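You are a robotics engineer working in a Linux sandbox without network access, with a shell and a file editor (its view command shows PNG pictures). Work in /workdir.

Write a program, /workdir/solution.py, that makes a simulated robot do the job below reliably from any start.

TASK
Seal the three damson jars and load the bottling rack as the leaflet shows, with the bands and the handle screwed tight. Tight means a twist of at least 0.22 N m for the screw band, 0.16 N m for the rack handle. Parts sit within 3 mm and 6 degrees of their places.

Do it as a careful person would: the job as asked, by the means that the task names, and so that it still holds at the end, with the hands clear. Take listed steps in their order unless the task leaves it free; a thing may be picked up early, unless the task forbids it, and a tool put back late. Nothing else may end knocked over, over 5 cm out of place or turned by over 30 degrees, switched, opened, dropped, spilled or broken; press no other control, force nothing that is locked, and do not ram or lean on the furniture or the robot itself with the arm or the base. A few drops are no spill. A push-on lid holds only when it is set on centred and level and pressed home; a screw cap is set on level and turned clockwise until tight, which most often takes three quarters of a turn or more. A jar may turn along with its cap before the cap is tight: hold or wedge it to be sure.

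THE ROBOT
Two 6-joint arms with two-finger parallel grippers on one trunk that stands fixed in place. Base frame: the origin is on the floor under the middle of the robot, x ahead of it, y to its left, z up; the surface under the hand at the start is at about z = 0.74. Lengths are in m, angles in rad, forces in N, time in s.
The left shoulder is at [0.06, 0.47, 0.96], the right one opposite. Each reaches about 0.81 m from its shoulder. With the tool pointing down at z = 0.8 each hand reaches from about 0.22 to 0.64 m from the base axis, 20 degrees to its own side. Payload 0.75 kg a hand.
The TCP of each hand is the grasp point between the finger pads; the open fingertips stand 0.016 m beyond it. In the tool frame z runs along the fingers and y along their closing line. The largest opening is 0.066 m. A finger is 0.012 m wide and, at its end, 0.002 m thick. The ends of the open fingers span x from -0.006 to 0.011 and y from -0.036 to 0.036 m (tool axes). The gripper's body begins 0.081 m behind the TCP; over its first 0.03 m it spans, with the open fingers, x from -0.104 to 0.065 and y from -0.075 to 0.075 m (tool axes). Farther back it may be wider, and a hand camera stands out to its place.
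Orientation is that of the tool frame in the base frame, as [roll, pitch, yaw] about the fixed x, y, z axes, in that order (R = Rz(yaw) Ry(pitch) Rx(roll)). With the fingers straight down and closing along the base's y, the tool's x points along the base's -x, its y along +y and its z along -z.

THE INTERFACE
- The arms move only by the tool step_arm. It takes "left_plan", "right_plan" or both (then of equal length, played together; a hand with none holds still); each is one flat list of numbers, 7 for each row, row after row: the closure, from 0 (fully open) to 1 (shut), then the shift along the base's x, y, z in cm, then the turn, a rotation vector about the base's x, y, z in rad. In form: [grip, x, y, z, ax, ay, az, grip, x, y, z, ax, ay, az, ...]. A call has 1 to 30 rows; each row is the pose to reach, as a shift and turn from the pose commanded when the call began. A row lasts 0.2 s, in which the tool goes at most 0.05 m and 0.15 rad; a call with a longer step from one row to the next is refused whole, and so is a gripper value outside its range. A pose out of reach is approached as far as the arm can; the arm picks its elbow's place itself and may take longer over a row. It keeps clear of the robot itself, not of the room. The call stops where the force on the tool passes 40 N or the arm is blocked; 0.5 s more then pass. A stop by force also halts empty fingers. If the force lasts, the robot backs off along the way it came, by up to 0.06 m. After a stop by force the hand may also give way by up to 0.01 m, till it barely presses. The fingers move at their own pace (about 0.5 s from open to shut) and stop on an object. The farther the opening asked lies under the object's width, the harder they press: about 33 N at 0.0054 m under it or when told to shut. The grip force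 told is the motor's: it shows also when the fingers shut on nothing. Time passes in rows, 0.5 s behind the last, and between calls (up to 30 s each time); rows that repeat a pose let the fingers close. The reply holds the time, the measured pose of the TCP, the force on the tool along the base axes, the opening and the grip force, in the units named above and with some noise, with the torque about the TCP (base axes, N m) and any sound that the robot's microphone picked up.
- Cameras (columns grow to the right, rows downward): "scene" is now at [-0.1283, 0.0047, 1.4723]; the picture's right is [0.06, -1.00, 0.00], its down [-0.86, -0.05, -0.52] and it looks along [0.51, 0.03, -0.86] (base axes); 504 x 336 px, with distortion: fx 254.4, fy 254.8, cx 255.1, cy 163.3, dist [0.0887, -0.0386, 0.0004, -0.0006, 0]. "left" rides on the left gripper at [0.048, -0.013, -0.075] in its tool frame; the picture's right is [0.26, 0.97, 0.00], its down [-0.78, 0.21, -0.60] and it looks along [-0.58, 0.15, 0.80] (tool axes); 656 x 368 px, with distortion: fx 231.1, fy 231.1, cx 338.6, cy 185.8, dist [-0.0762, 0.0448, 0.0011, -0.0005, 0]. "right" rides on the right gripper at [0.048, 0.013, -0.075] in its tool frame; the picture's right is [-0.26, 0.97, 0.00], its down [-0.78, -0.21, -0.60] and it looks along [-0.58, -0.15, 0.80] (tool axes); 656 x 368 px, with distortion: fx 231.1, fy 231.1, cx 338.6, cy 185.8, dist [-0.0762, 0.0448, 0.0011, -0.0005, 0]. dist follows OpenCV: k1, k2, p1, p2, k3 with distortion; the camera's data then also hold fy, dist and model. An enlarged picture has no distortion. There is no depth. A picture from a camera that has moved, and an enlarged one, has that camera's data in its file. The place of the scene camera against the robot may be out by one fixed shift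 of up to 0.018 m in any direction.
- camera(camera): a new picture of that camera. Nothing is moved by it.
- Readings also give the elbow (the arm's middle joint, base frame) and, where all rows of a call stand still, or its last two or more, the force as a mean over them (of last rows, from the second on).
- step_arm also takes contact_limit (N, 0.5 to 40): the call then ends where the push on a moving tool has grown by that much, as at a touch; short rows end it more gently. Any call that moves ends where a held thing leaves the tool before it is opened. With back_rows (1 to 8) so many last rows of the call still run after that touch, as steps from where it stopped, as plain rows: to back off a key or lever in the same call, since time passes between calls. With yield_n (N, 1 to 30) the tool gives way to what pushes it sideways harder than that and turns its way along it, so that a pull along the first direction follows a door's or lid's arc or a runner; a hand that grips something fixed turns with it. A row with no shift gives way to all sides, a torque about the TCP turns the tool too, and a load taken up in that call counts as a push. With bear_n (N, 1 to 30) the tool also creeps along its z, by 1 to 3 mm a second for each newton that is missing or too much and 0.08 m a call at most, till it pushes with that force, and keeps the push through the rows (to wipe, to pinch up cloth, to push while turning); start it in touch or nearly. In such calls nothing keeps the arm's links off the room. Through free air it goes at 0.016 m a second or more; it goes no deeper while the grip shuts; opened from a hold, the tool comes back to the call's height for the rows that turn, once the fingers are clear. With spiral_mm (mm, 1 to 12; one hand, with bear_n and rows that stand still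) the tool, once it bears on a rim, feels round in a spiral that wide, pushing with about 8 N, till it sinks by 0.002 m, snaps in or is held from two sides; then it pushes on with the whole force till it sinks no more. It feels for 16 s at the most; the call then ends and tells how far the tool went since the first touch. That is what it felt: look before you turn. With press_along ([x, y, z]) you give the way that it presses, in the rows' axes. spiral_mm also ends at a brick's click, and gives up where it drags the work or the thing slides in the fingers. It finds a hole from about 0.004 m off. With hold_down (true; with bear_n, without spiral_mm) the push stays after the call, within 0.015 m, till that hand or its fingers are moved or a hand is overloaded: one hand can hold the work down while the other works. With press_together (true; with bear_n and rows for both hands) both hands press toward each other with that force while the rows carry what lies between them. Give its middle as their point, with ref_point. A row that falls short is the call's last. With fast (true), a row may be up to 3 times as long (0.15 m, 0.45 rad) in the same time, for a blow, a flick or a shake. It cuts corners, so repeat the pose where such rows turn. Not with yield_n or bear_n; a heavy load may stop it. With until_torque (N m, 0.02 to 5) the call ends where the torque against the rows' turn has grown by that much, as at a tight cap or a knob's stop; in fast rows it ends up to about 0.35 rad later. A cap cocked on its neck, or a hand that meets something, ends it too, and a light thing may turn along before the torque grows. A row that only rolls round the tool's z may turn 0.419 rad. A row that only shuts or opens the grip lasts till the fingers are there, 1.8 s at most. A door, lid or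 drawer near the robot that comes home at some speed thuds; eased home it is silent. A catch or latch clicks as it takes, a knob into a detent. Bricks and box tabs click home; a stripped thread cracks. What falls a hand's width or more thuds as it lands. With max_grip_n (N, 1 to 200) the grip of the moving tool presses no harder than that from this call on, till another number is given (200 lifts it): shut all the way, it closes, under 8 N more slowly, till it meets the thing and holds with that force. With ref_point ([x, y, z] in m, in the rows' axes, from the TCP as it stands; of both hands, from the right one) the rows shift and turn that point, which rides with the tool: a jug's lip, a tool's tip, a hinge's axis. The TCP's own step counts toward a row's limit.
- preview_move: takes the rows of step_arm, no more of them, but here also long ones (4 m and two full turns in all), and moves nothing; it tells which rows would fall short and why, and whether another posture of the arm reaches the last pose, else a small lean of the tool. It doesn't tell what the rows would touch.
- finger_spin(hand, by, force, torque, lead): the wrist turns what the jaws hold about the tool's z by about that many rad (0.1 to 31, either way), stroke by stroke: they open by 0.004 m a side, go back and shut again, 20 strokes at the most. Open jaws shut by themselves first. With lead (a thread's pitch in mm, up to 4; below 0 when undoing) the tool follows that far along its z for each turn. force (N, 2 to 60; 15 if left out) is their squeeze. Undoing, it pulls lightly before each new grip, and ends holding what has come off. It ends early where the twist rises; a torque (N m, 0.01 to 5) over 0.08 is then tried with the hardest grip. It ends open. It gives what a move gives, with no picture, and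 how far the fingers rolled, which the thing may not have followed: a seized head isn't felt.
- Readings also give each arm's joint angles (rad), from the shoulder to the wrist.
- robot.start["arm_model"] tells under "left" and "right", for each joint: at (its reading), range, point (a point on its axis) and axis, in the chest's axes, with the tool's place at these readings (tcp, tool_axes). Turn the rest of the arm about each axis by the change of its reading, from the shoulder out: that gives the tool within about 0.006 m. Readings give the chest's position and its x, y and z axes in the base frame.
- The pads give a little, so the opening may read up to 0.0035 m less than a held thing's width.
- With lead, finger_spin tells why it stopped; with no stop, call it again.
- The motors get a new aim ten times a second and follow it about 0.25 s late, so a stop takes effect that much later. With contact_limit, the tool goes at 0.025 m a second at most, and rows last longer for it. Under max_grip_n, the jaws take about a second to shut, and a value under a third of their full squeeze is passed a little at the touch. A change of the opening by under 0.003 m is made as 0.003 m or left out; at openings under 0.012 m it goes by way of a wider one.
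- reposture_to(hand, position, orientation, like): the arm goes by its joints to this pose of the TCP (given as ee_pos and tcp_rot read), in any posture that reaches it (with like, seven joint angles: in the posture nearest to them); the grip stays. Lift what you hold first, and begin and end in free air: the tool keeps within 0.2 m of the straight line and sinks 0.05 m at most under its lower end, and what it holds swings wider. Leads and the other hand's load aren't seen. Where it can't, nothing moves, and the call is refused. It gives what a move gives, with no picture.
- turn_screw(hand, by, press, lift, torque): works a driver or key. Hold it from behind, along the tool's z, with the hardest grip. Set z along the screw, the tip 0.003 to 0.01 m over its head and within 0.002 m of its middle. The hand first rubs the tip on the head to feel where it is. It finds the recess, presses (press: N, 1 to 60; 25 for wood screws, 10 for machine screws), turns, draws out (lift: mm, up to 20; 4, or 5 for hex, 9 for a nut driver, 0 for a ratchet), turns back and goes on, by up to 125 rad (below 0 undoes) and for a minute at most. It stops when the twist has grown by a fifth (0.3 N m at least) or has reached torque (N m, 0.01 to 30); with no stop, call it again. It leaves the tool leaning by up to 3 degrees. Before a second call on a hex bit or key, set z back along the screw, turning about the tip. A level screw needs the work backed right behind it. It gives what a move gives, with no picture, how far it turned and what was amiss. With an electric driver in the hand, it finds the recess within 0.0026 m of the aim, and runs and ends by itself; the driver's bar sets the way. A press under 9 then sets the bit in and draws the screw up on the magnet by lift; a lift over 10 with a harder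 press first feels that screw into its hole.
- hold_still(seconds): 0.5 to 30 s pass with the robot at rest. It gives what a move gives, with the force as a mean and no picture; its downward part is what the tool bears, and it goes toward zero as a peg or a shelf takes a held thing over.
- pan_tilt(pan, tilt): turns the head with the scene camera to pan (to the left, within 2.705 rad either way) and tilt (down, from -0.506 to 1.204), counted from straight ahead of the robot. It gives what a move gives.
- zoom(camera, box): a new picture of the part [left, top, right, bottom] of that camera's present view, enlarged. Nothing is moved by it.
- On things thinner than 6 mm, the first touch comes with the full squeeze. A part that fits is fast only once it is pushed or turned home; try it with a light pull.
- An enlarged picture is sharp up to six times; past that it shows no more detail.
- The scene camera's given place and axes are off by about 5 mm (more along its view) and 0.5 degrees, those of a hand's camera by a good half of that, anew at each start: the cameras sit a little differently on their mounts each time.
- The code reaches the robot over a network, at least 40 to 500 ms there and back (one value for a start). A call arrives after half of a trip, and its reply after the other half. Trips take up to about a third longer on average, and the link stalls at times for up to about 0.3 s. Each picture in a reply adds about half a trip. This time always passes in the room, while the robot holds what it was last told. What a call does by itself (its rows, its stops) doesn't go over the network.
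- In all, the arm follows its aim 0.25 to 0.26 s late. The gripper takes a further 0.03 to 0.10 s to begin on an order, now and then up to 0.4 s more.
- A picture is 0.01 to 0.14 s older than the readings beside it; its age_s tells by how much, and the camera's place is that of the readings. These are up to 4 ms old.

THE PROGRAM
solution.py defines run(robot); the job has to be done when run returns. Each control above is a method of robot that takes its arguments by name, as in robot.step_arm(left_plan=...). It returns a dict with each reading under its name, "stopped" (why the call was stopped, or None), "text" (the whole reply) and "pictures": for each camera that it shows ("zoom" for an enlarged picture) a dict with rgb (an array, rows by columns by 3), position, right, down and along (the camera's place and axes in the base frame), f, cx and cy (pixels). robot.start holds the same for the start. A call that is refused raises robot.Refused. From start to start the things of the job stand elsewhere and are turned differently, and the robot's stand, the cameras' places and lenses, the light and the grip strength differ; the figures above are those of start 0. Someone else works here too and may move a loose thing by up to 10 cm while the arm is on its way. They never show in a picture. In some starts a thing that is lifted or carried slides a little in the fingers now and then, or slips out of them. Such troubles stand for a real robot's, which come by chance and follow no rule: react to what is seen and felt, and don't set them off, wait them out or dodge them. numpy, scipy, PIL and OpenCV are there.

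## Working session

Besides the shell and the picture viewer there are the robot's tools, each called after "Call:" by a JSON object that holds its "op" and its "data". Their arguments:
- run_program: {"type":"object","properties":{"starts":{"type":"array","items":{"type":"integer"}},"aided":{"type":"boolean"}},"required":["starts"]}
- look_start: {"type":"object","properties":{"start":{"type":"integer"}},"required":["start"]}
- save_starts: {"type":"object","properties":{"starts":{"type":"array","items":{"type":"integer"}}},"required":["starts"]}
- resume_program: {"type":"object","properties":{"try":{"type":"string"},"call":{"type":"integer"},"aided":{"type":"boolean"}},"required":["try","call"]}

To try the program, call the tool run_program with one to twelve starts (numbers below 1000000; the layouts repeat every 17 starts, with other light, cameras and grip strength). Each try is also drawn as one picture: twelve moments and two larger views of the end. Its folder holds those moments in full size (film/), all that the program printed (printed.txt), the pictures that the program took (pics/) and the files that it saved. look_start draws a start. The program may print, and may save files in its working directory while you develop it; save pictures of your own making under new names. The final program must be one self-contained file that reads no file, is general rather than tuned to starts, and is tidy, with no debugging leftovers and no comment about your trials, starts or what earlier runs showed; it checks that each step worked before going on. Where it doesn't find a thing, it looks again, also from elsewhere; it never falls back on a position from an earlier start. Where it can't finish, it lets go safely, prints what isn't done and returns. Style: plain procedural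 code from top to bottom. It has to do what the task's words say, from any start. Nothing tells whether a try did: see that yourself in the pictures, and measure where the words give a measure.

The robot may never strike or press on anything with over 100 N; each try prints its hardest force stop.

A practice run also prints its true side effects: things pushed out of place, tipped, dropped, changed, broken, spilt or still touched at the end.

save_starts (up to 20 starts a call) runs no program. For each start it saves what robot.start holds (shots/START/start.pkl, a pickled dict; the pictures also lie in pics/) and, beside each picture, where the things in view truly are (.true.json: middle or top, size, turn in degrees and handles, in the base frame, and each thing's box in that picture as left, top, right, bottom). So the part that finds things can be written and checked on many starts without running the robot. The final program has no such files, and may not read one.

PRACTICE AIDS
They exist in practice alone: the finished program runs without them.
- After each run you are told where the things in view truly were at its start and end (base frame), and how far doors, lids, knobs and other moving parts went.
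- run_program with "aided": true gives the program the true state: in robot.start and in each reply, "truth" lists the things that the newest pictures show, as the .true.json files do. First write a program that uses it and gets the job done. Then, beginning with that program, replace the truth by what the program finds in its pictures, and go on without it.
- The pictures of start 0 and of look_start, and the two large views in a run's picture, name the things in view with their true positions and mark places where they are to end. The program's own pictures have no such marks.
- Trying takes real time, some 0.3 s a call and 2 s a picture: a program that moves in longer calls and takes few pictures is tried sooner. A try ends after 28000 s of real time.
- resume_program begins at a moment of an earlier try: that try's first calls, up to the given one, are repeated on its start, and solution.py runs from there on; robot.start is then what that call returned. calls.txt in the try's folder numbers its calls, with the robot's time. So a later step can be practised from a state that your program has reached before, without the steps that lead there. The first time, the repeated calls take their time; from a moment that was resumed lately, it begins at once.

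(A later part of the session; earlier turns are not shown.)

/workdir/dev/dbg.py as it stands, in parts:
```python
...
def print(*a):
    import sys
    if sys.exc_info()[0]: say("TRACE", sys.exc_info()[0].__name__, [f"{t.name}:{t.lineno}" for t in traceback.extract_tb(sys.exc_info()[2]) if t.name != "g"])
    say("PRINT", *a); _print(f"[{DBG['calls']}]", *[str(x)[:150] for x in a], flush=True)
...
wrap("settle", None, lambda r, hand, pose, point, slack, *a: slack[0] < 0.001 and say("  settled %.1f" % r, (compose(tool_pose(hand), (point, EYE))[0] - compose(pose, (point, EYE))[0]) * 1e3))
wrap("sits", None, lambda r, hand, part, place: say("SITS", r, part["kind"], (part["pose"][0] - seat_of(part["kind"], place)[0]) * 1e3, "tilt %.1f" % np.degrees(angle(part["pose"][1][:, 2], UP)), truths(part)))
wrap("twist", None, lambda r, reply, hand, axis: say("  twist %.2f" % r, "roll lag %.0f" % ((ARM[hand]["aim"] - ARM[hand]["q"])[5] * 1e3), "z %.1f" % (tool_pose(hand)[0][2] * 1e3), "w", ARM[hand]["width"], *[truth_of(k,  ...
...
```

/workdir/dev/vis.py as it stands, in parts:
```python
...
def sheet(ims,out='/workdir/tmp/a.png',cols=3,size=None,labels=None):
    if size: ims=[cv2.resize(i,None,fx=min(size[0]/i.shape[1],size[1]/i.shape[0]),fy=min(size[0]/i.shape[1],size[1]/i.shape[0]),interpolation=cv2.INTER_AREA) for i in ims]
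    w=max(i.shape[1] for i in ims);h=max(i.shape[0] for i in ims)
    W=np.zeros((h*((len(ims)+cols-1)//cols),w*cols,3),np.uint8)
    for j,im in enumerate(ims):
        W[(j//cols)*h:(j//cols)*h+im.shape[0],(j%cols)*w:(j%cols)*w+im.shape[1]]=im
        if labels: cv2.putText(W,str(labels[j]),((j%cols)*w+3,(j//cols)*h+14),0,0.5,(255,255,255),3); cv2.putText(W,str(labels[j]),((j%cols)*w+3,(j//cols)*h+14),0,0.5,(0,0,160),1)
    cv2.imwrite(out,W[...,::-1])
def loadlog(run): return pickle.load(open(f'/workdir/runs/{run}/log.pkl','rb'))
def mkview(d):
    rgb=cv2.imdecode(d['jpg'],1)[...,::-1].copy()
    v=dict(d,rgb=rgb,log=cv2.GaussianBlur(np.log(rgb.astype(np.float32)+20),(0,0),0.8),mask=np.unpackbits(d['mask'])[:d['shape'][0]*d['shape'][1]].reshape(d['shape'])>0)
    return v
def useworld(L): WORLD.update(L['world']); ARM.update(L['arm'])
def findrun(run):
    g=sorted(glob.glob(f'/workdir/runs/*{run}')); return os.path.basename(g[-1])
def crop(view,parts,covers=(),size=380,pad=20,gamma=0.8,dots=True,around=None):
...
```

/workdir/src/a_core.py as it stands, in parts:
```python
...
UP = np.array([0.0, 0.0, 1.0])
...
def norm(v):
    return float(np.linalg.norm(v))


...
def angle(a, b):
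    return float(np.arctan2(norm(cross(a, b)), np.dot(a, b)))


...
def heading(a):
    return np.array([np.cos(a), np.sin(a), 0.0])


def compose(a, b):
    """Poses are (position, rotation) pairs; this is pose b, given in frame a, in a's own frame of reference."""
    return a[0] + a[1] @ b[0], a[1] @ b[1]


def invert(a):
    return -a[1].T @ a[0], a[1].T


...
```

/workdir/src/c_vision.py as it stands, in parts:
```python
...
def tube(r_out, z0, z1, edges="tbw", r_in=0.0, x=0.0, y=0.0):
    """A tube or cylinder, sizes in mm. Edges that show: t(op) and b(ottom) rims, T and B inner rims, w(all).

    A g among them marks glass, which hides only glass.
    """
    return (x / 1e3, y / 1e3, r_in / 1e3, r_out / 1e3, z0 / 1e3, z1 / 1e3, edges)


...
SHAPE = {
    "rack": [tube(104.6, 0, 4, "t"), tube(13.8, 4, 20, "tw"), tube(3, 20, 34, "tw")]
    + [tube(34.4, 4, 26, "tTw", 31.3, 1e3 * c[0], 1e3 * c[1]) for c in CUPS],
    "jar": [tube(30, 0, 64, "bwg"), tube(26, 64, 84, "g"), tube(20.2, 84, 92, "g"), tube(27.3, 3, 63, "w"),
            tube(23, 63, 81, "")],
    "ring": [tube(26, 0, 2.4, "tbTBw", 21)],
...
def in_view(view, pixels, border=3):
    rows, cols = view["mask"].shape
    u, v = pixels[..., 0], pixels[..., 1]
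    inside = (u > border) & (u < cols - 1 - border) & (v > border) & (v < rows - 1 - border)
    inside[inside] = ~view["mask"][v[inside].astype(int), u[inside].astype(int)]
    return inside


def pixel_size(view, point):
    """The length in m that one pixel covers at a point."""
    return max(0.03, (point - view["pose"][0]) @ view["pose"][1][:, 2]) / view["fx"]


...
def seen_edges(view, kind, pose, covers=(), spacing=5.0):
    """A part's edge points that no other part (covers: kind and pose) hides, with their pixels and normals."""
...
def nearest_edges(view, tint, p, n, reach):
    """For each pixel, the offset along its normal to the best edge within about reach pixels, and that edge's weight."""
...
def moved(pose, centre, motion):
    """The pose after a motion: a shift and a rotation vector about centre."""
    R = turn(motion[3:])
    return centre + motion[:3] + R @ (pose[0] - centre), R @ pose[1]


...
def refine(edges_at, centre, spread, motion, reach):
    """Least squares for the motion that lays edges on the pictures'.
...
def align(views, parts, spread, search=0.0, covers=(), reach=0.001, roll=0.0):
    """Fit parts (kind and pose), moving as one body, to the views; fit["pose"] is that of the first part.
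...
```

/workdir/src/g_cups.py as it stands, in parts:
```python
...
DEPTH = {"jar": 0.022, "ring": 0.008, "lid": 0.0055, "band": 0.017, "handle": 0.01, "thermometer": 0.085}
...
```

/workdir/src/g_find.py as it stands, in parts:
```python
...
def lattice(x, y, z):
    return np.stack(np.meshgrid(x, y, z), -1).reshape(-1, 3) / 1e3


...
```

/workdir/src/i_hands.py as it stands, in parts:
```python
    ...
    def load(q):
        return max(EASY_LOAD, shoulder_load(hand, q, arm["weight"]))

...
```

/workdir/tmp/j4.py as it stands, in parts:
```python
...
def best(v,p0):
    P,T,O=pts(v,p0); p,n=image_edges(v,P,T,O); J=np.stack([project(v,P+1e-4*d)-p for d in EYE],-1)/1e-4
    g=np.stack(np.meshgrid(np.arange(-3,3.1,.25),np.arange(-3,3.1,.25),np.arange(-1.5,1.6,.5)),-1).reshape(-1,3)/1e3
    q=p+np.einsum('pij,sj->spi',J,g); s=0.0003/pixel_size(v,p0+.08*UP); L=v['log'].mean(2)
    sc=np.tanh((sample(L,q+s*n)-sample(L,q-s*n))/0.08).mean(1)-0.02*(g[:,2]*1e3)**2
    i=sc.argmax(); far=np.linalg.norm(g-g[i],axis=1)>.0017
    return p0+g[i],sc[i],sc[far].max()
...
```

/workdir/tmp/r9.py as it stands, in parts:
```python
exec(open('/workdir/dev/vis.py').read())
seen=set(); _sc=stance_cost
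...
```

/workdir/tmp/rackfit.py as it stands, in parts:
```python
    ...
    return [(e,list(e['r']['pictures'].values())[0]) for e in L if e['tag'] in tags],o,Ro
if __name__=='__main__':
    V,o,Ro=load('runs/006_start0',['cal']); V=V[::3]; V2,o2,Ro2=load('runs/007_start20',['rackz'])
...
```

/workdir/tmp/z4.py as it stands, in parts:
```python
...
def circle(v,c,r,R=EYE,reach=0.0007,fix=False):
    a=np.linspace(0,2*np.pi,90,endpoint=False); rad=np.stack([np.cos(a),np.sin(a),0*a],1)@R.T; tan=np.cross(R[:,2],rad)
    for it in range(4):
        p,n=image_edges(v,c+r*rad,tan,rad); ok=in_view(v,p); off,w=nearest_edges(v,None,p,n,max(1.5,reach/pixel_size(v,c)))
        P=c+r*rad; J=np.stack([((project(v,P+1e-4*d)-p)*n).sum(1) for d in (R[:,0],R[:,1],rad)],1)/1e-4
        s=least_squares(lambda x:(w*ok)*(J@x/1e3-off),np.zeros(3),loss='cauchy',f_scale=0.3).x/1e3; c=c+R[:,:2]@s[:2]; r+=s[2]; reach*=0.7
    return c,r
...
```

```bash
cd /workdir && cat > tmp/g1.py <<'E'
# g1.py RUN ids : replay see_foot on close views
exec(open('/workdir/dev/vis.py').read())
L=loadlog(findrun(sys.argv[1])); useworld(L); ims=[];lab=[]
def foot(L,i,kind='handle'):
    a,d=L['views'][i-1],L['views'][i]; v=mkview(d)
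    f=[f for f in a['fits'] if f['parts'][0][0]==kind]; f=max(f,key=lambda f:f['fit']['good'])
    grip=compose(invert(a['tool']),f['fit']['pose']); pose=compose(d['tool'],grip); covers=f['covers']
    pad=d['tool'][0]+d['tool'][1]@np.array([0,0,0.008])
    fit=refine(lambda m:[(v,None)+seen_edges(v,kind,moved(pose,pad,m),covers)],pad,[0.0001]*3+[0.01]*3,np.zeros(6),0.0008)
    return v,pose,moved(pose,pad,fit['motion']),fit,covers
if __name__=='__main__':
  for i in map(int,sys.argv[2].split(',')):
    v,p0,p1,fit,covers=foot(L,i); r=v['fits'][0]['fit']['pose']
    print(i,'good %.2f n %d'%(fit['good'],fit['count']),'foot moved',(p1[0]-p0[0])*1e3,'tilt %.1f'%np.degrees(angle(p1[1][:,2],UP)),'cam',(v['pose'][0]-p1[0])*1e3, 'axis',p1[1][:,2]*1e3)
    ims.append(crop(v,[('handle',p1),('rack',r)],covers,780,5,around=np.array([p1[0],r[0]+0.027*UP])[:,None].repeat(1,1).reshape(-1,3)[:,None].__add__(lattice([-14,14],[-14,14],[0,6])).reshape(-1,3))); lab.append(i)
  sheet(ims,cols=2,labels=lab)
E
python3 tmp/g1.py 040_start184 149,165,181,191
```

```text
149 good 0.77 n 213 foot moved [0.07 0.18 0.03] tilt 0.0 cam [-61.96  39.99 176.93] axis [  -0.34    0.72 1000.  ]
165 good 0.74 n 220 foot moved [-0.52  0.67  0.03] tilt 0.5 cam [-63.32  41.83 175.27] axis [ -7.16   4.84 999.96]
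181 good 0.74 n 254 foot moved [-0.41  1.04  0.12] tilt 0.9 cam [-51.64  29.07 190.62] axis [  9.19 -11.92 999.89]
191 good 0.79 n 261 foot moved [0.25 0.27 0.02] tilt 0.2 cam [-54.06  33.27 188.63] axis [   1.71    2.51 1000.  ]
```

View /workdir/tmp/a.png

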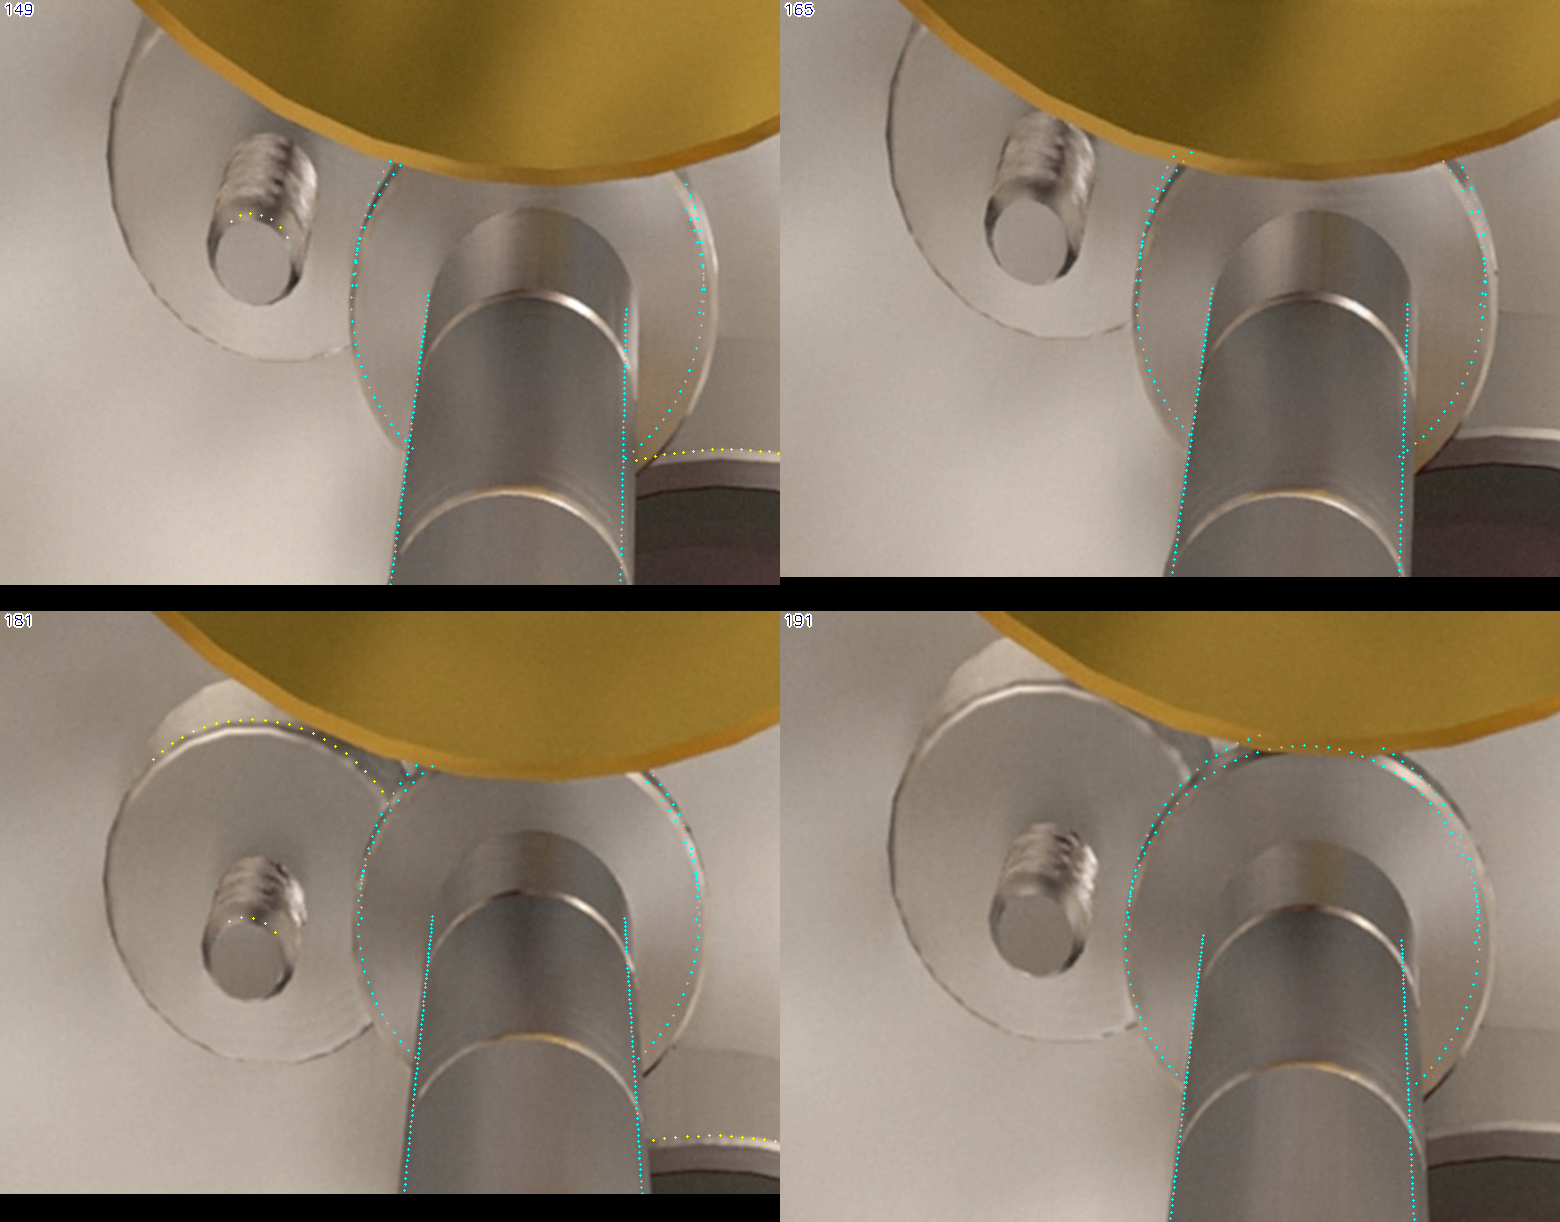

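```bash
cd /workdir && cat src/h_plan.py; cat tmp/s5.py
```

```text
# ---------------------------------------------------------------- choosing grips

STROKE_STEP = np.pi / 24
STEADY_BEND = 0.62  # with its elbow straighter than this (rad), an arm jumps by millimetres
REGRIP_COST = 5.0
UPRIGHT = (0, 12, -12, 24, -24, 35, -35, 45, -45, 55)
LYING = (0, 10, 20, 30, 35, -35, 45, -45, 55, -55, 65, -65, 78, -78, 90, -90, 110, -110)
# Where a part is held: height on it (mm), width there (mm), how far off its axis (mm), how far behind the fingertips
# (mm), a cost, and the angles (degrees) between the tool and the part's axis.
HOLDS = {
    "jar": [(79, 53, 0, 7, 0, UPRIGHT), (75, 53, 0, -2, 4, (55,)), (72, 53, 0, -11, 8, (56,))],
    "ring": [(1.2, 5, 23.5, 4.4, 0, UPRIGHT), (1.2, 5, -23.5, 4.4, 0, UPRIGHT)],
    "lid": [(5, 52, 0, 4.2, 0, UPRIGHT)],
    "band": [(15, 60, 0, 8, 0, UPRIGHT)],
    "handle": [(117, 34, 0, 7, 0, LYING), (83, 15, 0, 4, 1, (70, -70, 90, -90, 110, -110))],
    "thermometer": [(91.5, 42, 0, 7, 0, LYING), (66, 4.5, 0, 5, 1, (70, -70, 90, -90, 110, -110, 128, -128, 136, -136)),
                    (45, 4.5, 0, 6, 1, (150, -150, 165, -165))],
}
# The angles between which the hand's camera sees both a part and the seat that it goes into.
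SEAT_LEAN = {"jar": (-46, 36), "lid": (-46, 46), "band": (-46, 46), "handle": (-1, 21), "thermometer": (-1, 36)}
WEIGHT = {"jar": 2.7, "ring": 0.2, "lid": 0.2, "band": 0.2, "handle": 0.8, "thermometer": 0.2}


def pad_point(up, below):
    """The middle of the finger's face where it stands this far above its lowest corner, up being a tool direction."""
    rim = np.array([finger_section(back, 0, 1)[corner] for back, corner in ((40, 0), (0, 0), (0, 2), (40, 2))])
    heights = rim @ up - (rim @ up).min() - below
    cuts = [a + (b - a) * p / (p - q) for a, b, p, q in zip(rim, rim[1:], heights, heights[1:]) if p * q < 0]
    return np.mean(cuts, axis=0) * [1, 0, 1]


def grips(kind):
    """The ways to hold a part; "pose" is the part's pose in the tool's frame."""
    found = []
    for height, width, aside, back, cost, leans in HOLDS[kind]:
        for lean in np.radians(leans):
            R = (ry(-lean) @ DOWN).T
            pad = np.array([PAD - 0.07e-3 * back, 0, TIP - back / 1e3])
            if kind in ("ring", "lid"):
                pad = pad_point(R[:, 2], back / 1e3)
            found.append({"pose": (pad - R @ [0, aside / 1e3, height / 1e3], R), "pad": pad, "lean": lean, "number": len(found),
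                          "cost": cost + 0.15 * (lean < 0) + 2 * max(0, -lean - 0.25) * (kind in FLAT),
                          "width": width / 1e3, "opening": min(MAX_OPENING, (width + (8 if width < 20 else 16)) / 1e3)})
    return found


def mishaps(kind, hand, grip):
    """How often this grip has been taken without the move ending well."""
    return WORLD["mishaps"].count((kind, hand, grip["number"]))


def way_out(tool):
    """The direction in which open fingers come and go."""
    return unit(UP - tool[1][:, 2])


def posture_cost(q):
    """Stretched, twisted and nearly singular postures are less exact."""
    limits = np.exp(-(np.minimum(q - JOINT_MIN, JOINT_MAX - q)) / 0.12).sum()
    return float(limits + 2 * np.exp((JOINT_MIN[2] - q[2]) / 0.3) + 0.25 * q[3] ** 2 + 0.02 * q[5] ** 2)


def tool_at(pose, grip, spin):
    return compose((pose[0], pose[1] @ rz(spin)), invert(grip["pose"]))


def stance_cost(hand, tool, spheres, skip, bound=np.inf, rise=0.02):
    """How awkward it is to have the tool there and to come and go; infinite where it cannot be done."""
    askew = 6 * tool[1][2, 1] ** 2
    q = joints_for(hand, tool, 0.02) if tool[1][2, 2] < -0.4 and askew < bound else None
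    if q is None or posture_cost(q) + askew > bound:
        return np.inf
    around = arm_spheres(hand, q, spheres)
    solid = around[around[:, 3] > 0]
    room = min(gap(around, skip, 0.015), gap(solid, skip, 0.02) - 0.004, headroom(solid) - 0.004)
    out = joints_for(hand, shifted(tool, 0.035 * way_out(tool)), 0.02)
    up = joints_for(hand, shifted(tool, rise * UP), 0.02)
    if room < 0.001 or headroom(around) < -0.004 or out is None or up is None or np.abs(up - q).max() > 1:
        return np.inf
    for share in (0.5, 1):
        room = min(room, gap(around + np.r_[0.035 * share * way_out(tool), 0], skip, 0.015))
    cost = max(posture_cost(q), posture_cost(up)) + 2.5 * np.exp(-room / 0.004) + askew
    cost += 300 * max(0.0, -headroom(around))
    return cost if room > 0.001 else np.inf


def spins(pose):
    """Turns about a part's axis that are worth trying; the first has the jaws level."""
    axis = pose[1][:, 2]
    if abs(axis[2]) > 0.985:
        return np.arange(24) * np.pi / 12
    level = pose[1].T @ cross(UP, axis)
    first = np.arctan2(level[1], level[0]) - np.pi / 2
    return [first + half + off for off in (0, 0.2, -0.2, 0.35, -0.35, 0.5, -0.5, 0.6, -0.6) for half in (0, np.pi)]


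def best_stance(hand, pose, grip, skip, rise=0.02):
    """The cost and tool pose of the best way to have the jaws round a part that has this pose."""
    spheres, best = hand_spheres(grip["opening"]), (np.inf, None)
    for spin in spins(pose):
        tool = tool_at(pose, grip, spin)
        cost = stance_cost(hand, tool, spheres, skip, best[0], rise)
        if cost < best[0]:
            best = cost, tool
    return best


def stances(kind, pose, skip, rise=0.02):
    """For each hand and grip (by its number) that can be had at this pose, the cost."""
    found = {}
    for hand in SIDE:
        if norm((pose[0] - SHOULDER[hand])[:2]) < 0.8 + HEIGHT[kind]:
            for number, grip in enumerate(grips(kind)):
                cost, tool = best_stance(hand, pose, grip, skip, rise)
                if tool is not None:
                    cost += grip["cost"] + mishaps(kind, hand, grip)
                    cost += 400 * max(0.0, shoulder_load(hand, joints_for(hand, tool), WEIGHT[kind]) - EASY_LOAD)
                    found[hand, number] = cost + 1.5 * (1 + tool[1][2, 2])
    return found


def best_stroke(hand, pose, grip, skip, bend):
    """Tool poses, a step apart, along the longest clockwise turn of a part by this grip, the elbow keeping this bend."""
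    spheres, run, best = hand_spheres(grip["opening"]), [], []
    tools = [tool_at(pose, grip, -i * STROKE_STEP) for i in range(round(2 * np.pi / STROKE_STEP))]
    free = [stance_cost(hand, tool, spheres, skip, 3.0) < np.inf and joints_for(hand, tool)[2] > bend for tool in tools]
    for tool, usable in zip(2 * tools, 2 * free):
        if not usable or run and np.abs(joints_for(hand, tool) - joints_for(hand, run[-1])).max() > 3 * STROKE_STEP:
            run = []
        run = run + [tool] if usable else []
        best = max(best, run, key=len)
    return best


# ---------------------------------------------------------------- choosing the next move

def lying_on(part):
    """The loose parts that lie over this one."""
    def covered(a, b):
        eye = a["pose"][0] + 50 * UP
        p, R = b["pose"]
        return hidden(R.T @ (eye - p), (outline(a["kind"], a["pose"], eye, 0.002)[0] - p) @ R, SHAPE[b["kind"]]).sum()

    return [other for other in loose() if other is not part and covered(part, other) > covered(other, part)]


def resting_poses(part):
    """Poses in which a part can be put down on the bare table: some for each arm and some for both."""
    kind, table = part["kind"], WORLD["table"]
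    spots = [p for p in table_grid(0.02).reshape(-1, 3) if cv2.pointPolygonTest(table, p[:2].tolist(), True) > 0.02]
    room = np.array([gap(np.r_[p + 0.008 * UP, 0][None], [part], 0.1) for p in spots])
    far = np.array([[norm((p - SHOULDER[hand])[:2]) for hand in SIDE] for p in spots])
    chosen, poses = [], []
    for awkward in 2 * [np.abs(far[:, 0] - 0.43), np.abs(far[:, 1] - 0.43), far.max(1), 2 * far.max(1)]:
        fresh = np.array([all(norm(p - other) > 0.07 for other in chosen) for p in spots])
        chosen.append(spots[np.argmax(np.minimum(room, SIZE[kind] + 0.04) - 0.2 * awkward + fresh + (room > 0.04))])
    tilts = {"handle": (0, 88.3), "thermometer": (78, 90, 180)}.get(kind, (0,))
    for spot, tilt in itertools.product(chosen, np.radians(tilts)):
        for a in np.arange(8 if np.sin(tilt) > 0.5 else 1) * np.pi / 4:
            R = rz(a) @ ry(tilt)
            pose = np.r_[(spot - 0.7 * HEIGHT[kind] * R[:, 2])[:2], resting(kind, R)], R
            spheres = carried(pose, part_spheres(kind))
            if gap(spheres, [part]) > 0.012 and cv2.pointPolygonTest(table, pose[0][:2].tolist(), True) > 0:
                poses.append(pose)
    return poses


def detour(part, starts, goals):
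    """The cheapest way to a grip among goals by putting the part down once or twice.

    Gives its cost, and the first move: hand and grip number, and the pose to put it down in.
    """
    stops = [(pose, with_full_rack(stances, part["kind"], pose, [part])) for pose in resting_poses(part)]
    held, best = {key: (cost, key, None) for key, cost in starts.items()}, (np.inf, None, None)
    for _ in range(2):
        before, held = held, {}
        for pose, here in stops:
            shared = [key for key in here if key in before]
            if shared:
                key = min(shared, key=lambda key: before[key][0] + here[key])
                cost, first, stop = before[key]
                cramped = 60 * (0.03 - gap(carried(pose, part_spheres(part["kind"])), [part]))
                for then in here:
                    total = cost + here[key] + here[then] + cramped + REGRIP_COST
                    if total < held.get(then, (np.inf,))[0]:
                        held[then] = total, first, stop or pose
        for key in set(held) & set(goals):
            if held[key][0] + goals[key] < best[0]:
                best = (held[key][0] + goals[key],) + held[key][1:]
    return best


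def seat_stances(kind, place, part):
    """The costs of the grips that can seat a part; one that leans far lets a lid or band swing when it touches."""
    found = stances(kind, seat_of(kind, place), [part] + stack(place), DEPTH[kind] + 0.015)
    leans, (least, most) = [np.degrees(grip["lean"]) for grip in grips(kind)], SEAT_LEAN.get(kind, (-90, 90))
    return {key: cost * (3 if kind == "handle" else 2) + 6 * (kind in ("lid", "band") and abs(leans[key[1]]) > 40)
            for key, cost in found.items() if least < leans[key[1]] < most}


def clearing_move(part, depth=0):
    """The move (part, hand and grip, pose) that puts a part, or first what is in its way, aside."""
    starts = stances(part["kind"], part["pose"], [part])
    if lying_on(part) or not starts:
        return unblocking_move(part, depth)
    _, key, pose = detour(part, starts, {(hand, n): 0.5 * grip["cost"] + 2 * abs(abs(grip["lean"]) - 0.8) for hand in SIDE
                                         for n, grip in enumerate(grips(part["kind"]))})
    if key is None:
        raise RuntimeError(f"the {part['kind']} cannot be put aside")
    return part, key, pose


def unblocking_move(part, depth=0):
    """The move that takes away what lies on a part or keeps the fingers from it."""
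    spheres = carried(part["pose"], part_spheres(part["kind"]))
    near = [other for other in loose() if other is not part and gap_to_part(spheres, other["kind"], other["pose"]) < 0.12]
    freeing = [some for n in (1, 2) for some in itertools.combinations(near, n)
               if not lying_on(part) and stances(part["kind"], part["pose"], [part, *some])]
    if depth > 2 or not freeing and not lying_on(part):
        raise RuntimeError(f"the {part['kind']} cannot be reached")
    return clearing_move((lying_on(part) or freeing[0])[0], depth + 1)


def with_full_rack(function, *arguments):
    """The function's result as it would be with a jar in each cup."""
    parts = WORLD["parts"]
    WORLD["parts"] = parts + [{"kind": "jar", "pose": shifted(seat_of("jar", place), 0.006 * UP), "done": True}
                              for place in open_places("jar")]
    result = function(*arguments)
    WORLD["parts"] = parts
    return result


def in_the_way(part, kind):
    """Whether a part has to go before those of this kind are loaded: it lies on the rack, or jars would shut it in."""
    lowered = carried(shifted(part["pose"], -0.004 * UP), part_spheres(part["kind"]))
    if any(other.get("done") and gap_to_part(lowered, other["kind"], other["pose"]) < 0 for other in WORLD["parts"]):
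        return True
    arguments = part["kind"], part["pose"], [part]
    return part["kind"] != kind == "jar" and not with_full_rack(stances, *arguments) and bool(stances(*arguments))


def next_move(kind):
    """What to do next for a part of this kind: the part, the hand and grip, and a place's number or a pose to go to."""
    parts, places = loose(kind), open_places(kind)
    for other in loose():
        if in_the_way(other, kind):
            return clearing_move(other)
    if not parts:
        raise RuntimeError(f"no {kind} is found")
    starts = [{} if lying_on(part) else stances(kind, part["pose"], [part]) for part in parts]
    goals = [seat_stances(kind, place, parts[0]) for place in places]
    direct = {(i, j): min([(start[key] + goal[key], key) for key in start if key in goal] + [(4 * REGRIP_COST, ())])
              for i, start in enumerate(starts) for j, goal in enumerate(goals)}
    pairings = [list(zip(some, order_)) for some in itertools.permutations(range(len(parts)), min(len(parts), len(places)))
                for order_ in itertools.permutations(range(len(places)), len(some))]
    pairs = min(pairings, key=lambda pairs: sum(direct[pair][0] for pair in pairs))
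    i, j = max(pairs, key=lambda pair: (bool(starts[pair[0]]), min(goals[pair[1]].values(), default=0)))
    if not starts[i]:
        return unblocking_move(parts[i])
    cost, key = direct[i, j]
    if cost > 1.5 * REGRIP_COST:
        longer, first, pose = detour(parts[i], starts[i], goals[j])
        if longer < cost or not key:
            if first is None:
                raise RuntimeError(f"no way is found to bring the {kind} to its place")
            return parts[i], first, pose
    return parts[i], key, places[j]
import glob,re,pickle,sys,os,numpy as np
rows=[]
for run in sorted(sum([glob.glob(f'runs/{r}_start*') for r in sys.argv[1:]],[])):
    if not os.path.exists(run+'/log.pkl') or not os.path.exists(run+'/debug.txt'): continue
    try: L=pickle.load(open(run+'/log.pkl','rb'))['log']
    except Exception: continue
    Q={e['n']:e['arm'] for e in L}; cur=None
    for line in open(run+'/debug.txt'):
        m=re.match(r'\[(\d+)\] (.*)',line)
        if not m: continue
        n,t=int(m[1]),m[2]
        p=re.match(r'PLAN (\w+) .* (left|right) lean (-?\d+) w \S+ -> (\d)$',t)
        if p: cur=dict(run=run[5:],n=n,kind=p[1],hand=p[2],lean=int(p[3]),tries=0,q=None,end=None); rows.append(cur)
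        elif t.startswith('PLAN'): cur=None
        elif cur and 'settled' in t:
            cur['tries']+=1
            if cur['q'] is None: cur['q']=Q[n][cur['hand']]['q']
        elif cur and t.startswith('SITS'): cur['end']=t.split()[1]; cur=None
        elif cur and t.startswith('PRINT'): cur['end']='P:'+t[20:50]; cur=None
pickle.dump(rows,open('tmp/rows.pkl','wb'))
for kind in ('jar','ring','lid','band','handle','thermometer'):
    R=[r for r in rows if r['kind']==kind and r['q'] is not None]
    print(kind,len(R))
    for lo,hi in ((0,.6),(.6,.8),(.8,1.0),(1.0,1.3),(1.3,3)):
        S=[r for r in R if lo<=r['q'][2]<hi]
        if S: print(f"   q2 {lo}-{hi}: n {len(S)} tries {np.mean([r['tries'] for r in S]):.2f} max {max(r['tries'] for r in S)} notok {sum(r['end']!='True' for r in S)}")
    for lo,hi in ((-90,-30),(-30,-1),(-1,30),(30,40),(40,90)):
        S=[r for r in R if lo<=r['lean']<hi]
        if S and kind in('lid','band','ring'): print(f"   lean {lo}-{hi}: n {len(S)} tries {np.mean([r['tries'] for r in S]):.2f} notok {sum(r['end']!='True' for r in S)}")
```

```bash
cd /workdir && cat > tmp/g2.py <<'E'
# collect the close views of handle / thermometer insertions with what followed
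exec(open('/workdir/dev/vis.py').read())
import re
out=[]
for run in sorted(glob.glob('runs/03[689]_start*')+glob.glob('runs/04*_start*')):
    try: L=pickle.load(open(run+'/log.pkl','rb')); lines=open(run+'/debug.txt').read().split('\n')
    except Exception: continue
    V=L['views']
    for i,d in enumerate(V):
        if len(d['fits'])==1 and d['fits'][0].get('search')==0.0 and d['fits'][0].get('reach')==0.0005:
            kind={'rack':'handle','handle':'thermometer'}[d['fits'][0]['parts'][0][0]]
            k=[j for j,l in enumerate(lines) if f'fit v{i} ' in l][0]; overs=[]
            for l in lines[k+1:]:
                if ' fit v' in l or 'PRINT' in l: break
                m=re.search(r'over \[(.*)\]',l)
                if m: overs.append([float(x) for x in m[1].split()])
            out.append(dict(run=run[5:],i=i,kind=kind,a=V[i-1],d=d,overs=np.array(overs)))
pickle.dump(out,open('tmp/close.pkl','wb'))
for kind in ('handle','thermometer'):
    S=[o for o in out if o['kind']==kind]; runs=sorted({o['run'] for o in S})
    print(kind,len(S),[(r[4:].replace('start',''),sum(o['run']==r for o in S)) for r in runs])
E
python3 tmp/g2.py; grep -n "DEPTH\s*=\|SEAT\s*=" -A2 src/*.py | head
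```

```text
handle 84 [('124', 1), ('125', 5), ('129', 1), ('132', 2), ('134', 4), ('135', 5), ('140', 1), ('143', 2), ('144', 1), ('148', 1), ('138', 1), ('139', 1), ('145', 1), ('150', 9), ('155', 5), ('156', 3), ('162', 1), ('170', 1), ('172', 2), ('173', 4), ('174', 10), ('176', 1), ('182', 1), ('183', 1), ('184', 20)]
thermometer 45 [('124', 1), ('125', 1), ('129', 1), ('132', 1), ('134', 1), ('135', 1), ('140', 1), ('143', 1), ('144', 1), ('148', 2), ('138', 1), ('139', 1), ('145', 1), ('150', 1), ('155', 15), ('156', 1), ('162', 1), ('170', 1), ('172', 2), ('173', 1), ('174', 3), ('176', 2), ('182', 1), ('183', 2), ('184', 1)]
src/g_cups.py:11:SEAT = {"jar": 0.004, "ring": 0.084, "lid": 0.0028, "band": -0.0062, "handle": 0.024, "thermometer": 0.05}
src/g_cups.py:12:DEPTH = {"jar": 0.022, "ring": 0.008, "lid": 0.0055, "band": 0.017, "handle": 0.01, "thermometer": 0.085}
src/g_cups.py-13-THREAD = {"band": 0.0048, "handle": 0.0035}
src/g_cups.py-14-
```

```bash
cd /workdir && cat > tmp/g3.py <<'E'
# scan the handle's sizes on the close views
exec(open('/workdir/dev/vis.py').read())
O=[o for o in pickle.load(open('tmp/close.pkl','rb')) if o['kind']=='handle']
seen={}; S=[]
for o in O:
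    seen[o['run']]=seen.get(o['run'],0)+1
    if seen[o['run']]<=1: S.append(o)
def prep(o):
    a,d=o['a'],o['d']; o['v']=mkview(d)
    F=[f for f in a['fits'] if f['parts'][0][0]==o['kind']]; best={'fit':{'good':-1}}
    for f in F: best=f if f['fit']['good']>best['fit']['good']+0.07 else best
    o['pose']=compose(d['tool'],compose(invert(a['tool']),best['fit']['pose'])); o['covers']=best['covers']
for o in S: prep(o)
def score(tubes,only):
    SHAPE['handle']=tubes; G=[]
    for o in S:
        v,pose=o['v'],o['pose']; pad=v['tool'][0]+v['tool'][1]@np.array([0,0,0.008])
        f=refine(lambda m:[(v,None)+seen_edges(v,'handle',moved(pose,pad,m),o['covers'])],pad,[0.0001]*3+[0.01]*3,np.zeros(6),0.0008); G.append(f['good'])
    return np.mean(G)
knob=tube(16.95,95.2,135,"",4.1)
print('foot top'); 
for r in np.arange(13.1,14.5,0.15): print('%.2f'%r,['%.2f'%score([tube(r,0,h,"t",3.3),tube(7.5,h,95.2,""),knob],0) for h in (3.4,3.9)],'bottom %.2f'%score([tube(r,0.3,3.6,"bw",3.3),tube(7.5,3.6,95.2,""),knob],0))
print('shaft',['%.2f:%.2f'%(r,score([tube(13.3,0,3.9,"",3.3),tube(r,3.9,95.2,"w"),knob],0)) for r in np.arange(7.2,8.5,0.1)])
E
time python3 tmp/g3.py
```

```text
foot top
13.10 ['0.67', '0.68'] bottom 0.85
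13.25 ['0.76', '0.79'] bottom 0.90
13.40 ['0.84', '0.87'] bottom 0.93
13.55 ['0.89', '0.92'] bottom 0.95
13.70 ['0.94', '0.96'] bottom 0.96
13.85 ['0.96', '0.97'] bottom 0.96
14.00 ['0.96', '0.96'] bottom 0.97
14.15 ['0.96', '0.95'] bottom 0.96
14.30 ['0.93', '0.92'] bottom 0.97
14.45 ['0.84', '0.78'] bottom 0.94
shaft ['7.20:0.82', '7.30:0.84', '7.40:0.86', '7.50:0.88', '7.60:0.90', '7.70:0.93', '7.80:0.96', '7.90:0.97', '8.00:0.97', '8.10:0.97', '8.20:0.97', '8.30:0.96', '8.40:0.96']
real	0m10.481s
user	0m10.554s
sys	0m0.092s
```

```bash
cd /workdir && cat > tmp/g4.py <<'E'
# scan sizes: g4.py kind
exec(open('/workdir/dev/vis.py').read())
which=sys.argv[1]
O=pickle.load(open('tmp/close.pkl','rb')); S={}
for o in O: S.setdefault((o['run'],o['kind']),o)
cases=[]
for o in S.values():
    for d in (o['a'],o['d']):
        F=[f for f in d['fits'] if f['parts'][0][0]==which]
        if F and (which!='rack' or d is o['d']):
            f=max(F,key=lambda f:f['fit']['good']); cases.append([mkview(d),f['fit']['pose'],f['covers'],o['kind']])
        elif d is o['d'] and o['kind']==which:
            f=max([f for f in o['a']['fits'] if f['parts'][0][0]==which],key=lambda f:f['fit']['good'])
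            cases.append([mkview(d),compose(d['tool'],compose(invert(o['a']['tool']),f['fit']['pose'])),f['covers'],'foot'])
cases=cases[::max(1,len(cases)//36)]
M={'handle':(lambda p:[tube(p['fr'],0,p['fh'],"tbBw",3.3),tube(p['sr'],p['fh'],p['k0'],"w"),tube(p['kr'],p['k0'],p['k1'],"tbTw",p['hole'])],dict(fr=13.9,fh=3.9,sr=8.0,k0=95.2,kr=16.95,k1=135,hole=4.1)),
 'thermometer':(lambda p:[tube(0.3,0,2,"b"),tube(1.3,2,4,""),tube(p['sr'],4,p['k0'],"w"),tube(p['kr'],p['k0'],p['k1'])],dict(sr=2.5,k0=85,kr=21,k1=98)),
 'rack':(lambda p:[tube(104.6,0,4,"t"),tube(p['hr'],4,p['hh'],"tw"),tube(p['sr'],p['hh'],p['sh'],"tw")]+[tube(p['co'],4,p['ch'],"tTw",p['ci'],*(p['cr']*heading(np.pi/2+k*2*np.pi/3))[:2]) for k in range(3)],dict(hr=13.8,hh=20,sr=3,sh=34,co=34.4,ci=31.3,ch=26,cr=66.2))}
make,P=M[which]
def score(p,keep=False):
    SHAPE[which]=make(p); G=[]
    for c in cases:
        v,pose,covers,_=c; f=align([v],[(which,pose)],[0.002]*3+[0.01]*3,0.0,covers,0.001 if keep else 0.0004)
        P_,px,n=seen_edges(v,which,f['pose'],covers); ok=in_view(v,px)
        if ok.sum()<20: continue
        size=np.array([pixel_size(v,x) for x in P_[ok]]); off,w=nearest_edges(v,None,px[ok],n[ok],max(1.0,0.0004/np.median(size)))
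        G.append(np.mean(np.minimum(1,2*w)*np.exp(-(off*size/0.0003)**2)))
        if keep: c[1]=f['pose']
    return np.mean(G)
print(len(cases),'start %.3f'%score(P,True),'%.3f'%score(P,True))
for rnd in range(2):
  for k in P:
    vals=P[k]+np.array([-2,-1,0,1,2])*(0.5 if k in('k0','k1','hh','sh','ch','fh') else 0.2)/(1+rnd); s=[score(dict(P,**{k:x})) for x in vals]; P[k]=round(float(vals[np.argmax(s)]),2)
    print(k,P[k],np.round(s,3).tolist(),flush=True)
  score(P,True)
E
(python3 tmp/g4.py handle > tmp/o1.txt & python3 tmp/g4.py rack > tmp/o2.txt; wait; python3 tmp/g4.py thermometer > tmp/o3.txt); cat tmp/o1.txt tmp/o2.txt tmp/o3.txt
```

```text
50 start 0.787 0.787
fr 14.1 [0.784, 0.787, 0.787, 0.788, 0.787]
fh 4.4 [0.786, 0.789, 0.788, 0.789, 0.789]
sr 8.0 [0.727, 0.757, 0.789, 0.774, 0.734]
k0 95.7 [0.77, 0.782, 0.789, 0.79, 0.78]
kr 16.95 [0.762, 0.778, 0.79, 0.786, 0.774]
k1 134.5 [0.778, 0.793, 0.79, 0.785, 0.744]
hole 4.1 [0.752, 0.78, 0.793, 0.764, 0.729]
fr 14.1 [0.789, 0.793, 0.795, 0.794, 0.791]
fh 3.9 [0.798, 0.797, 0.795, 0.793, 0.793]
sr 8.0 [0.773, 0.791, 0.798, 0.787, 0.768]
k0 95.45 [0.796, 0.798, 0.798, 0.794, 0.788]
kr 16.95 [0.794, 0.798, 0.798, 0.797, 0.791]
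k1 134.5 [0.794, 0.798, 0.798, 0.798, 0.792]
hole 4.1 [0.785, 0.796, 0.798, 0.788, 0.77]
25 start 0.757 0.764
hr 13.6 [0.753, 0.772, 0.767, 0.767, 0.746]
hh 20.0 [0.753, 0.767, 0.772, 0.771, 0.771]
sr 3.0 [0.751, 0.762, 0.772, 0.772, 0.768]
sh 34.5 [0.764, 0.765, 0.772, 0.775, 0.773]
co 34.4 [0.687, 0.763, 0.775, 0.731, 0.647]
ci 31.5 [0.751, 0.744, 0.775, 0.784, 0.713]
ch 26.0 [0.775, 0.782, 0.784, 0.78, 0.758]
cr 65.8 [0.804, 0.796, 0.784, 0.769, 0.75]
hr 13.8 [0.81, 0.806, 0.806, 0.807, 0.816]
hh 19.75 [0.814, 0.817, 0.816, 0.811, 0.805]
sr 3.0 [0.805, 0.813, 0.817, 0.811, 0.802]
sh 34.25 [0.817, 0.817, 0.817, 0.814, 0.811]
co 34.4 [0.719, 0.784, 0.817, 0.814, 0.784]
ci 31.5 [0.786, 0.816, 0.817, 0.788, 0.734]
ch 26.0 [0.811, 0.815, 0.817, 0.814, 0.807]
cr 65.8 [0.812, 0.816, 0.817, 0.81, 0.797]
50 start 0.778 0.778
sr 2.9 [0.678, 0.737, 0.784, 0.784, 0.827]
k0 85.5 [0.77, 0.802, 0.827, 0.833, 0.799]
kr 20.6 [0.834, 0.833, 0.833, 0.827, 0.82]
k1 98.0 [0.777, 0.806, 0.834, 0.771, 0.776]
sr 2.9 [0.817, 0.843, 0.861, 0.853, 0.82]
k0 85.5 [0.849, 0.857, 0.861, 0.857, 0.848]
kr 20.6 [0.859, 0.861, 0.861, 0.861, 0.86]
k1 98.0 [0.855, 0.858, 0.861, 0.858, 0.849]
```

```bash
cd /workdir && grep -h "gripped \(thermometer\|handle\)" runs/0[34][089]_start*/debug.txt | awk '{for(i=1;i<=NF;i++) if($i=="width") print $3,$(i+1)}' | sort | uniq -c | awk '{printf "%s:%s(%s) ",$2,$3,$1}'; echo; cat > tmp/g5.py <<'E'
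# outcome of insertions against the offset estimated with old and new sizes
exec(open('/workdir/dev/vis.py').read())
kind=sys.argv[1]; base={'handle':'rack','thermometer':'handle'}[kind]; rim=DEPTH[kind]*1e3+1
OLD={k:list(v) for k,v in SHAPE.items()}
def new(cr): return dict(handle=[tube(14,0,4,"tbBw",3.3),tube(8,4,95.4,"w"),tube(16.95,95.4,134.7,"tbTw",4.1)],thermometer=[tube(0.3,0,2,"b"),tube(1.3,2,4,""),tube(2.9,4,85.4,"w"),tube(20.8,85.4,98)],
  rack=[tube(104.6,0,4,"t"),tube(13.8,4,20,"tw"),tube(3,20,34.2,"tw")]+[tube(34.45,4,26,"tTw",31.5,*(cr*heading(np.pi/2+k*2*np.pi/3))[:2]) for k in range(3)])
def est(o):
    a,d=o['a'],o['d']; va,v=o['va'],o['v']
    F=[f for f in a['fits'] if f['parts'][0][0]==kind]; best={'fit':{'good':-1}}
    for f in F: best=f if f['fit']['good']>best['fit']['good']+0.07 else best
    h=align([va],[(kind,best['fit']['pose'])],[0.003]*3+[0.06]*3,0.0,best['covers'],0.001)
    pose=compose(d['tool'],compose(invert(a['tool']),h['pose'])); pad=d['tool'][0]+d['tool'][1]@np.array([0,0,0.008])
    fit=refine(lambda m:[(v,None)+seen_edges(v,kind,moved(pose,pad,m),best['covers'])],pad,[0.0001]*3+[0.01]*3,np.zeros(6),0.0008)
    foot=moved(pose,pad,fit['motion'])[0]
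    g=[f for f in a['fits'] if f['parts'][0][0]==base][-1]; b=align([va],[(base,g['fit']['pose'])],g['spread'],0.0,g['covers'],0.0007)
    f=d['fits'][0]; start=(f['parts'][0][1][0]+b['pose'][0]-g['fit']['pose'][0],f['parts'][0][1][1])
    r=align([v],[(base,start)],f['spread'],0.0,f['covers'],f['reach'])
    top=r['pose'][0]+r['pose'][1][:,2]*(0.034 if kind=='handle' else 0.135)
    return (foot-top)*1e3,h['good'],fit['good']
rows=[]
for o in pickle.load(open('tmp/close.pkl','rb')):
    if o['kind']!=kind or len(o['overs'])<2: continue
    o['va'],o['v']=mkview(o['a']),mkview(o['d']); SHAPE.update(OLD); e0=est(o); SHAPE.update(new(66.0)); e1=est(o); ov=o['overs']; del o['va'],o['v']
    ok=ov[:,2].min()<rim-4; j=np.argmax(ov[:,2]<rim+0.7) if (ov[:,2]<rim+0.7).any() else len(ov)-1; j=max(j,1)
    s=np.clip((ov[j-1,2]-rim)/(ov[j-1,2]-ov[j,2]+1e-9),0,1); at=ov[j-1]+s*(ov[j]-ov[j-1])
    rows.append((o['run'],o['i'],ok,at,e1[0]-e0[0],e0[1:],e1[1:],ov[:,2].min()))
pickle.dump(rows,open(f'tmp/out_{kind}.pkl','wb'))
for name,k in (('old',0),('new',1)):
    R=np.array([norm((r[3]+k*r[4])[:2]) for r in rows]); ok=np.array([r[2] for r in rows])
    print(name,[f"{lo}-{hi}: {ok[(R>=lo)&(R<hi)].sum()}/{((R>=lo)&(R<hi)).sum()}" for lo,hi in ((0,.4),(.4,.7),(.7,1),(1,1.4),(1.4,2),(2,9))],'good',np.mean([r[5+k] for r in rows],0))
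print('delta',np.mean([r[4] for r in rows],0),np.std([r[4] for r in rows],0))
E
(python3 tmp/g5.py handle > tmp/o1.txt & python3 tmp/g5.py thermometer > tmp/o2.txt; wait); cat tmp/o1.txt tmp/o2.txt
```

```text
handle:0.0149(1) handle:0.015(2) handle:0.0322(3) handle:0.0323(10) handle:0.0324(13) handle:0.0325(21) handle:0.0326(14) handle:0.0327(19) handle:0.0328(5) handle:0.0329(2) handle:0.033(8) handle:0.0331(9) handle:0.0332(6) handle:0.0333(21) handle:0.0334(16) handle:0.0335(7) handle:0.0336(21) handle:0.0337(5) handle:0.0338(5) thermometer:0.0043(1) thermometer:0.0046(1) thermometer:0.0048(4) thermometer:0.0049(1) thermometer:0.005(4) thermometer:0.0384(1) thermometer:0.0402(3) thermometer:0.0403(22) thermometer:0.0404(3) thermometer:0.0405(2) thermometer:0.0406(2) 
old ['0-0.4: 8/13', '0.4-0.7: 5/7', '0.7-1: 7/21', '1-1.4: 5/18', '1.4-2: 0/16', '2-9: 0/9'] good [0.72 0.81]
new ['0-0.4: 4/5', '0.4-0.7: 3/4', '0.7-1: 6/13', '1-1.4: 9/14', '1.4-2: 3/19', '2-9: 0/29'] good [0.86 0.96]
delta [ 0.86 -0.08 -0.07] [0.78 0.61 0.28]
old ['0-0.4: 6/6', '0.4-0.7: 7/8', '0.7-1: 10/14', '1-1.4: 2/2', '1.4-2: 4/6', '2-9: 3/9'] good [0.75 0.91]
new ['0-0.4: 6/6', '0.4-0.7: 3/4', '0.7-1: 5/7', '1-1.4: 4/6', '1.4-2: 3/4', '2-9: 11/18'] good [0.85 0.97]
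delta [-0.88  0.67  0.2 ] [1.08 1.32 0.17]
```

```bash
cd /workdir && cat > tmp/g6.py <<'E'
import pickle,numpy as np,cv2
W=np.full((800,1600,3),255,np.uint8)
for a,kind in enumerate(('handle','thermometer')):
  rows=pickle.load(open(f'tmp/out_{kind}.pkl','rb'))
  for k in (0,1):
    c=np.array([200+400*k+800*a,200]); s=45
    for r in (1,2,3,4): cv2.circle(W,tuple(c.tolist()),r*s,(200,200,200),1)
    cv2.putText(W,f"{kind} {['old','new'][k]}",(c[0]-190,20),0,0.5,(0,0,0),1)
    for r in rows:
        p=(c+(r[3]+k*r[4])[:2]*[s,-s]).astype(int); cv2.circle(W,tuple(p.tolist()),4,(0,160,0) if r[2] else (0,0,255),-1)
        cv2.putText(W,r[0][-3:],(p[0]+4,p[1]),0,0.25,(90,90,90),1)
cv2.imwrite('tmp/a.png',W[:400])
E
python3 tmp/g6.py
```

```text
(no output)
```

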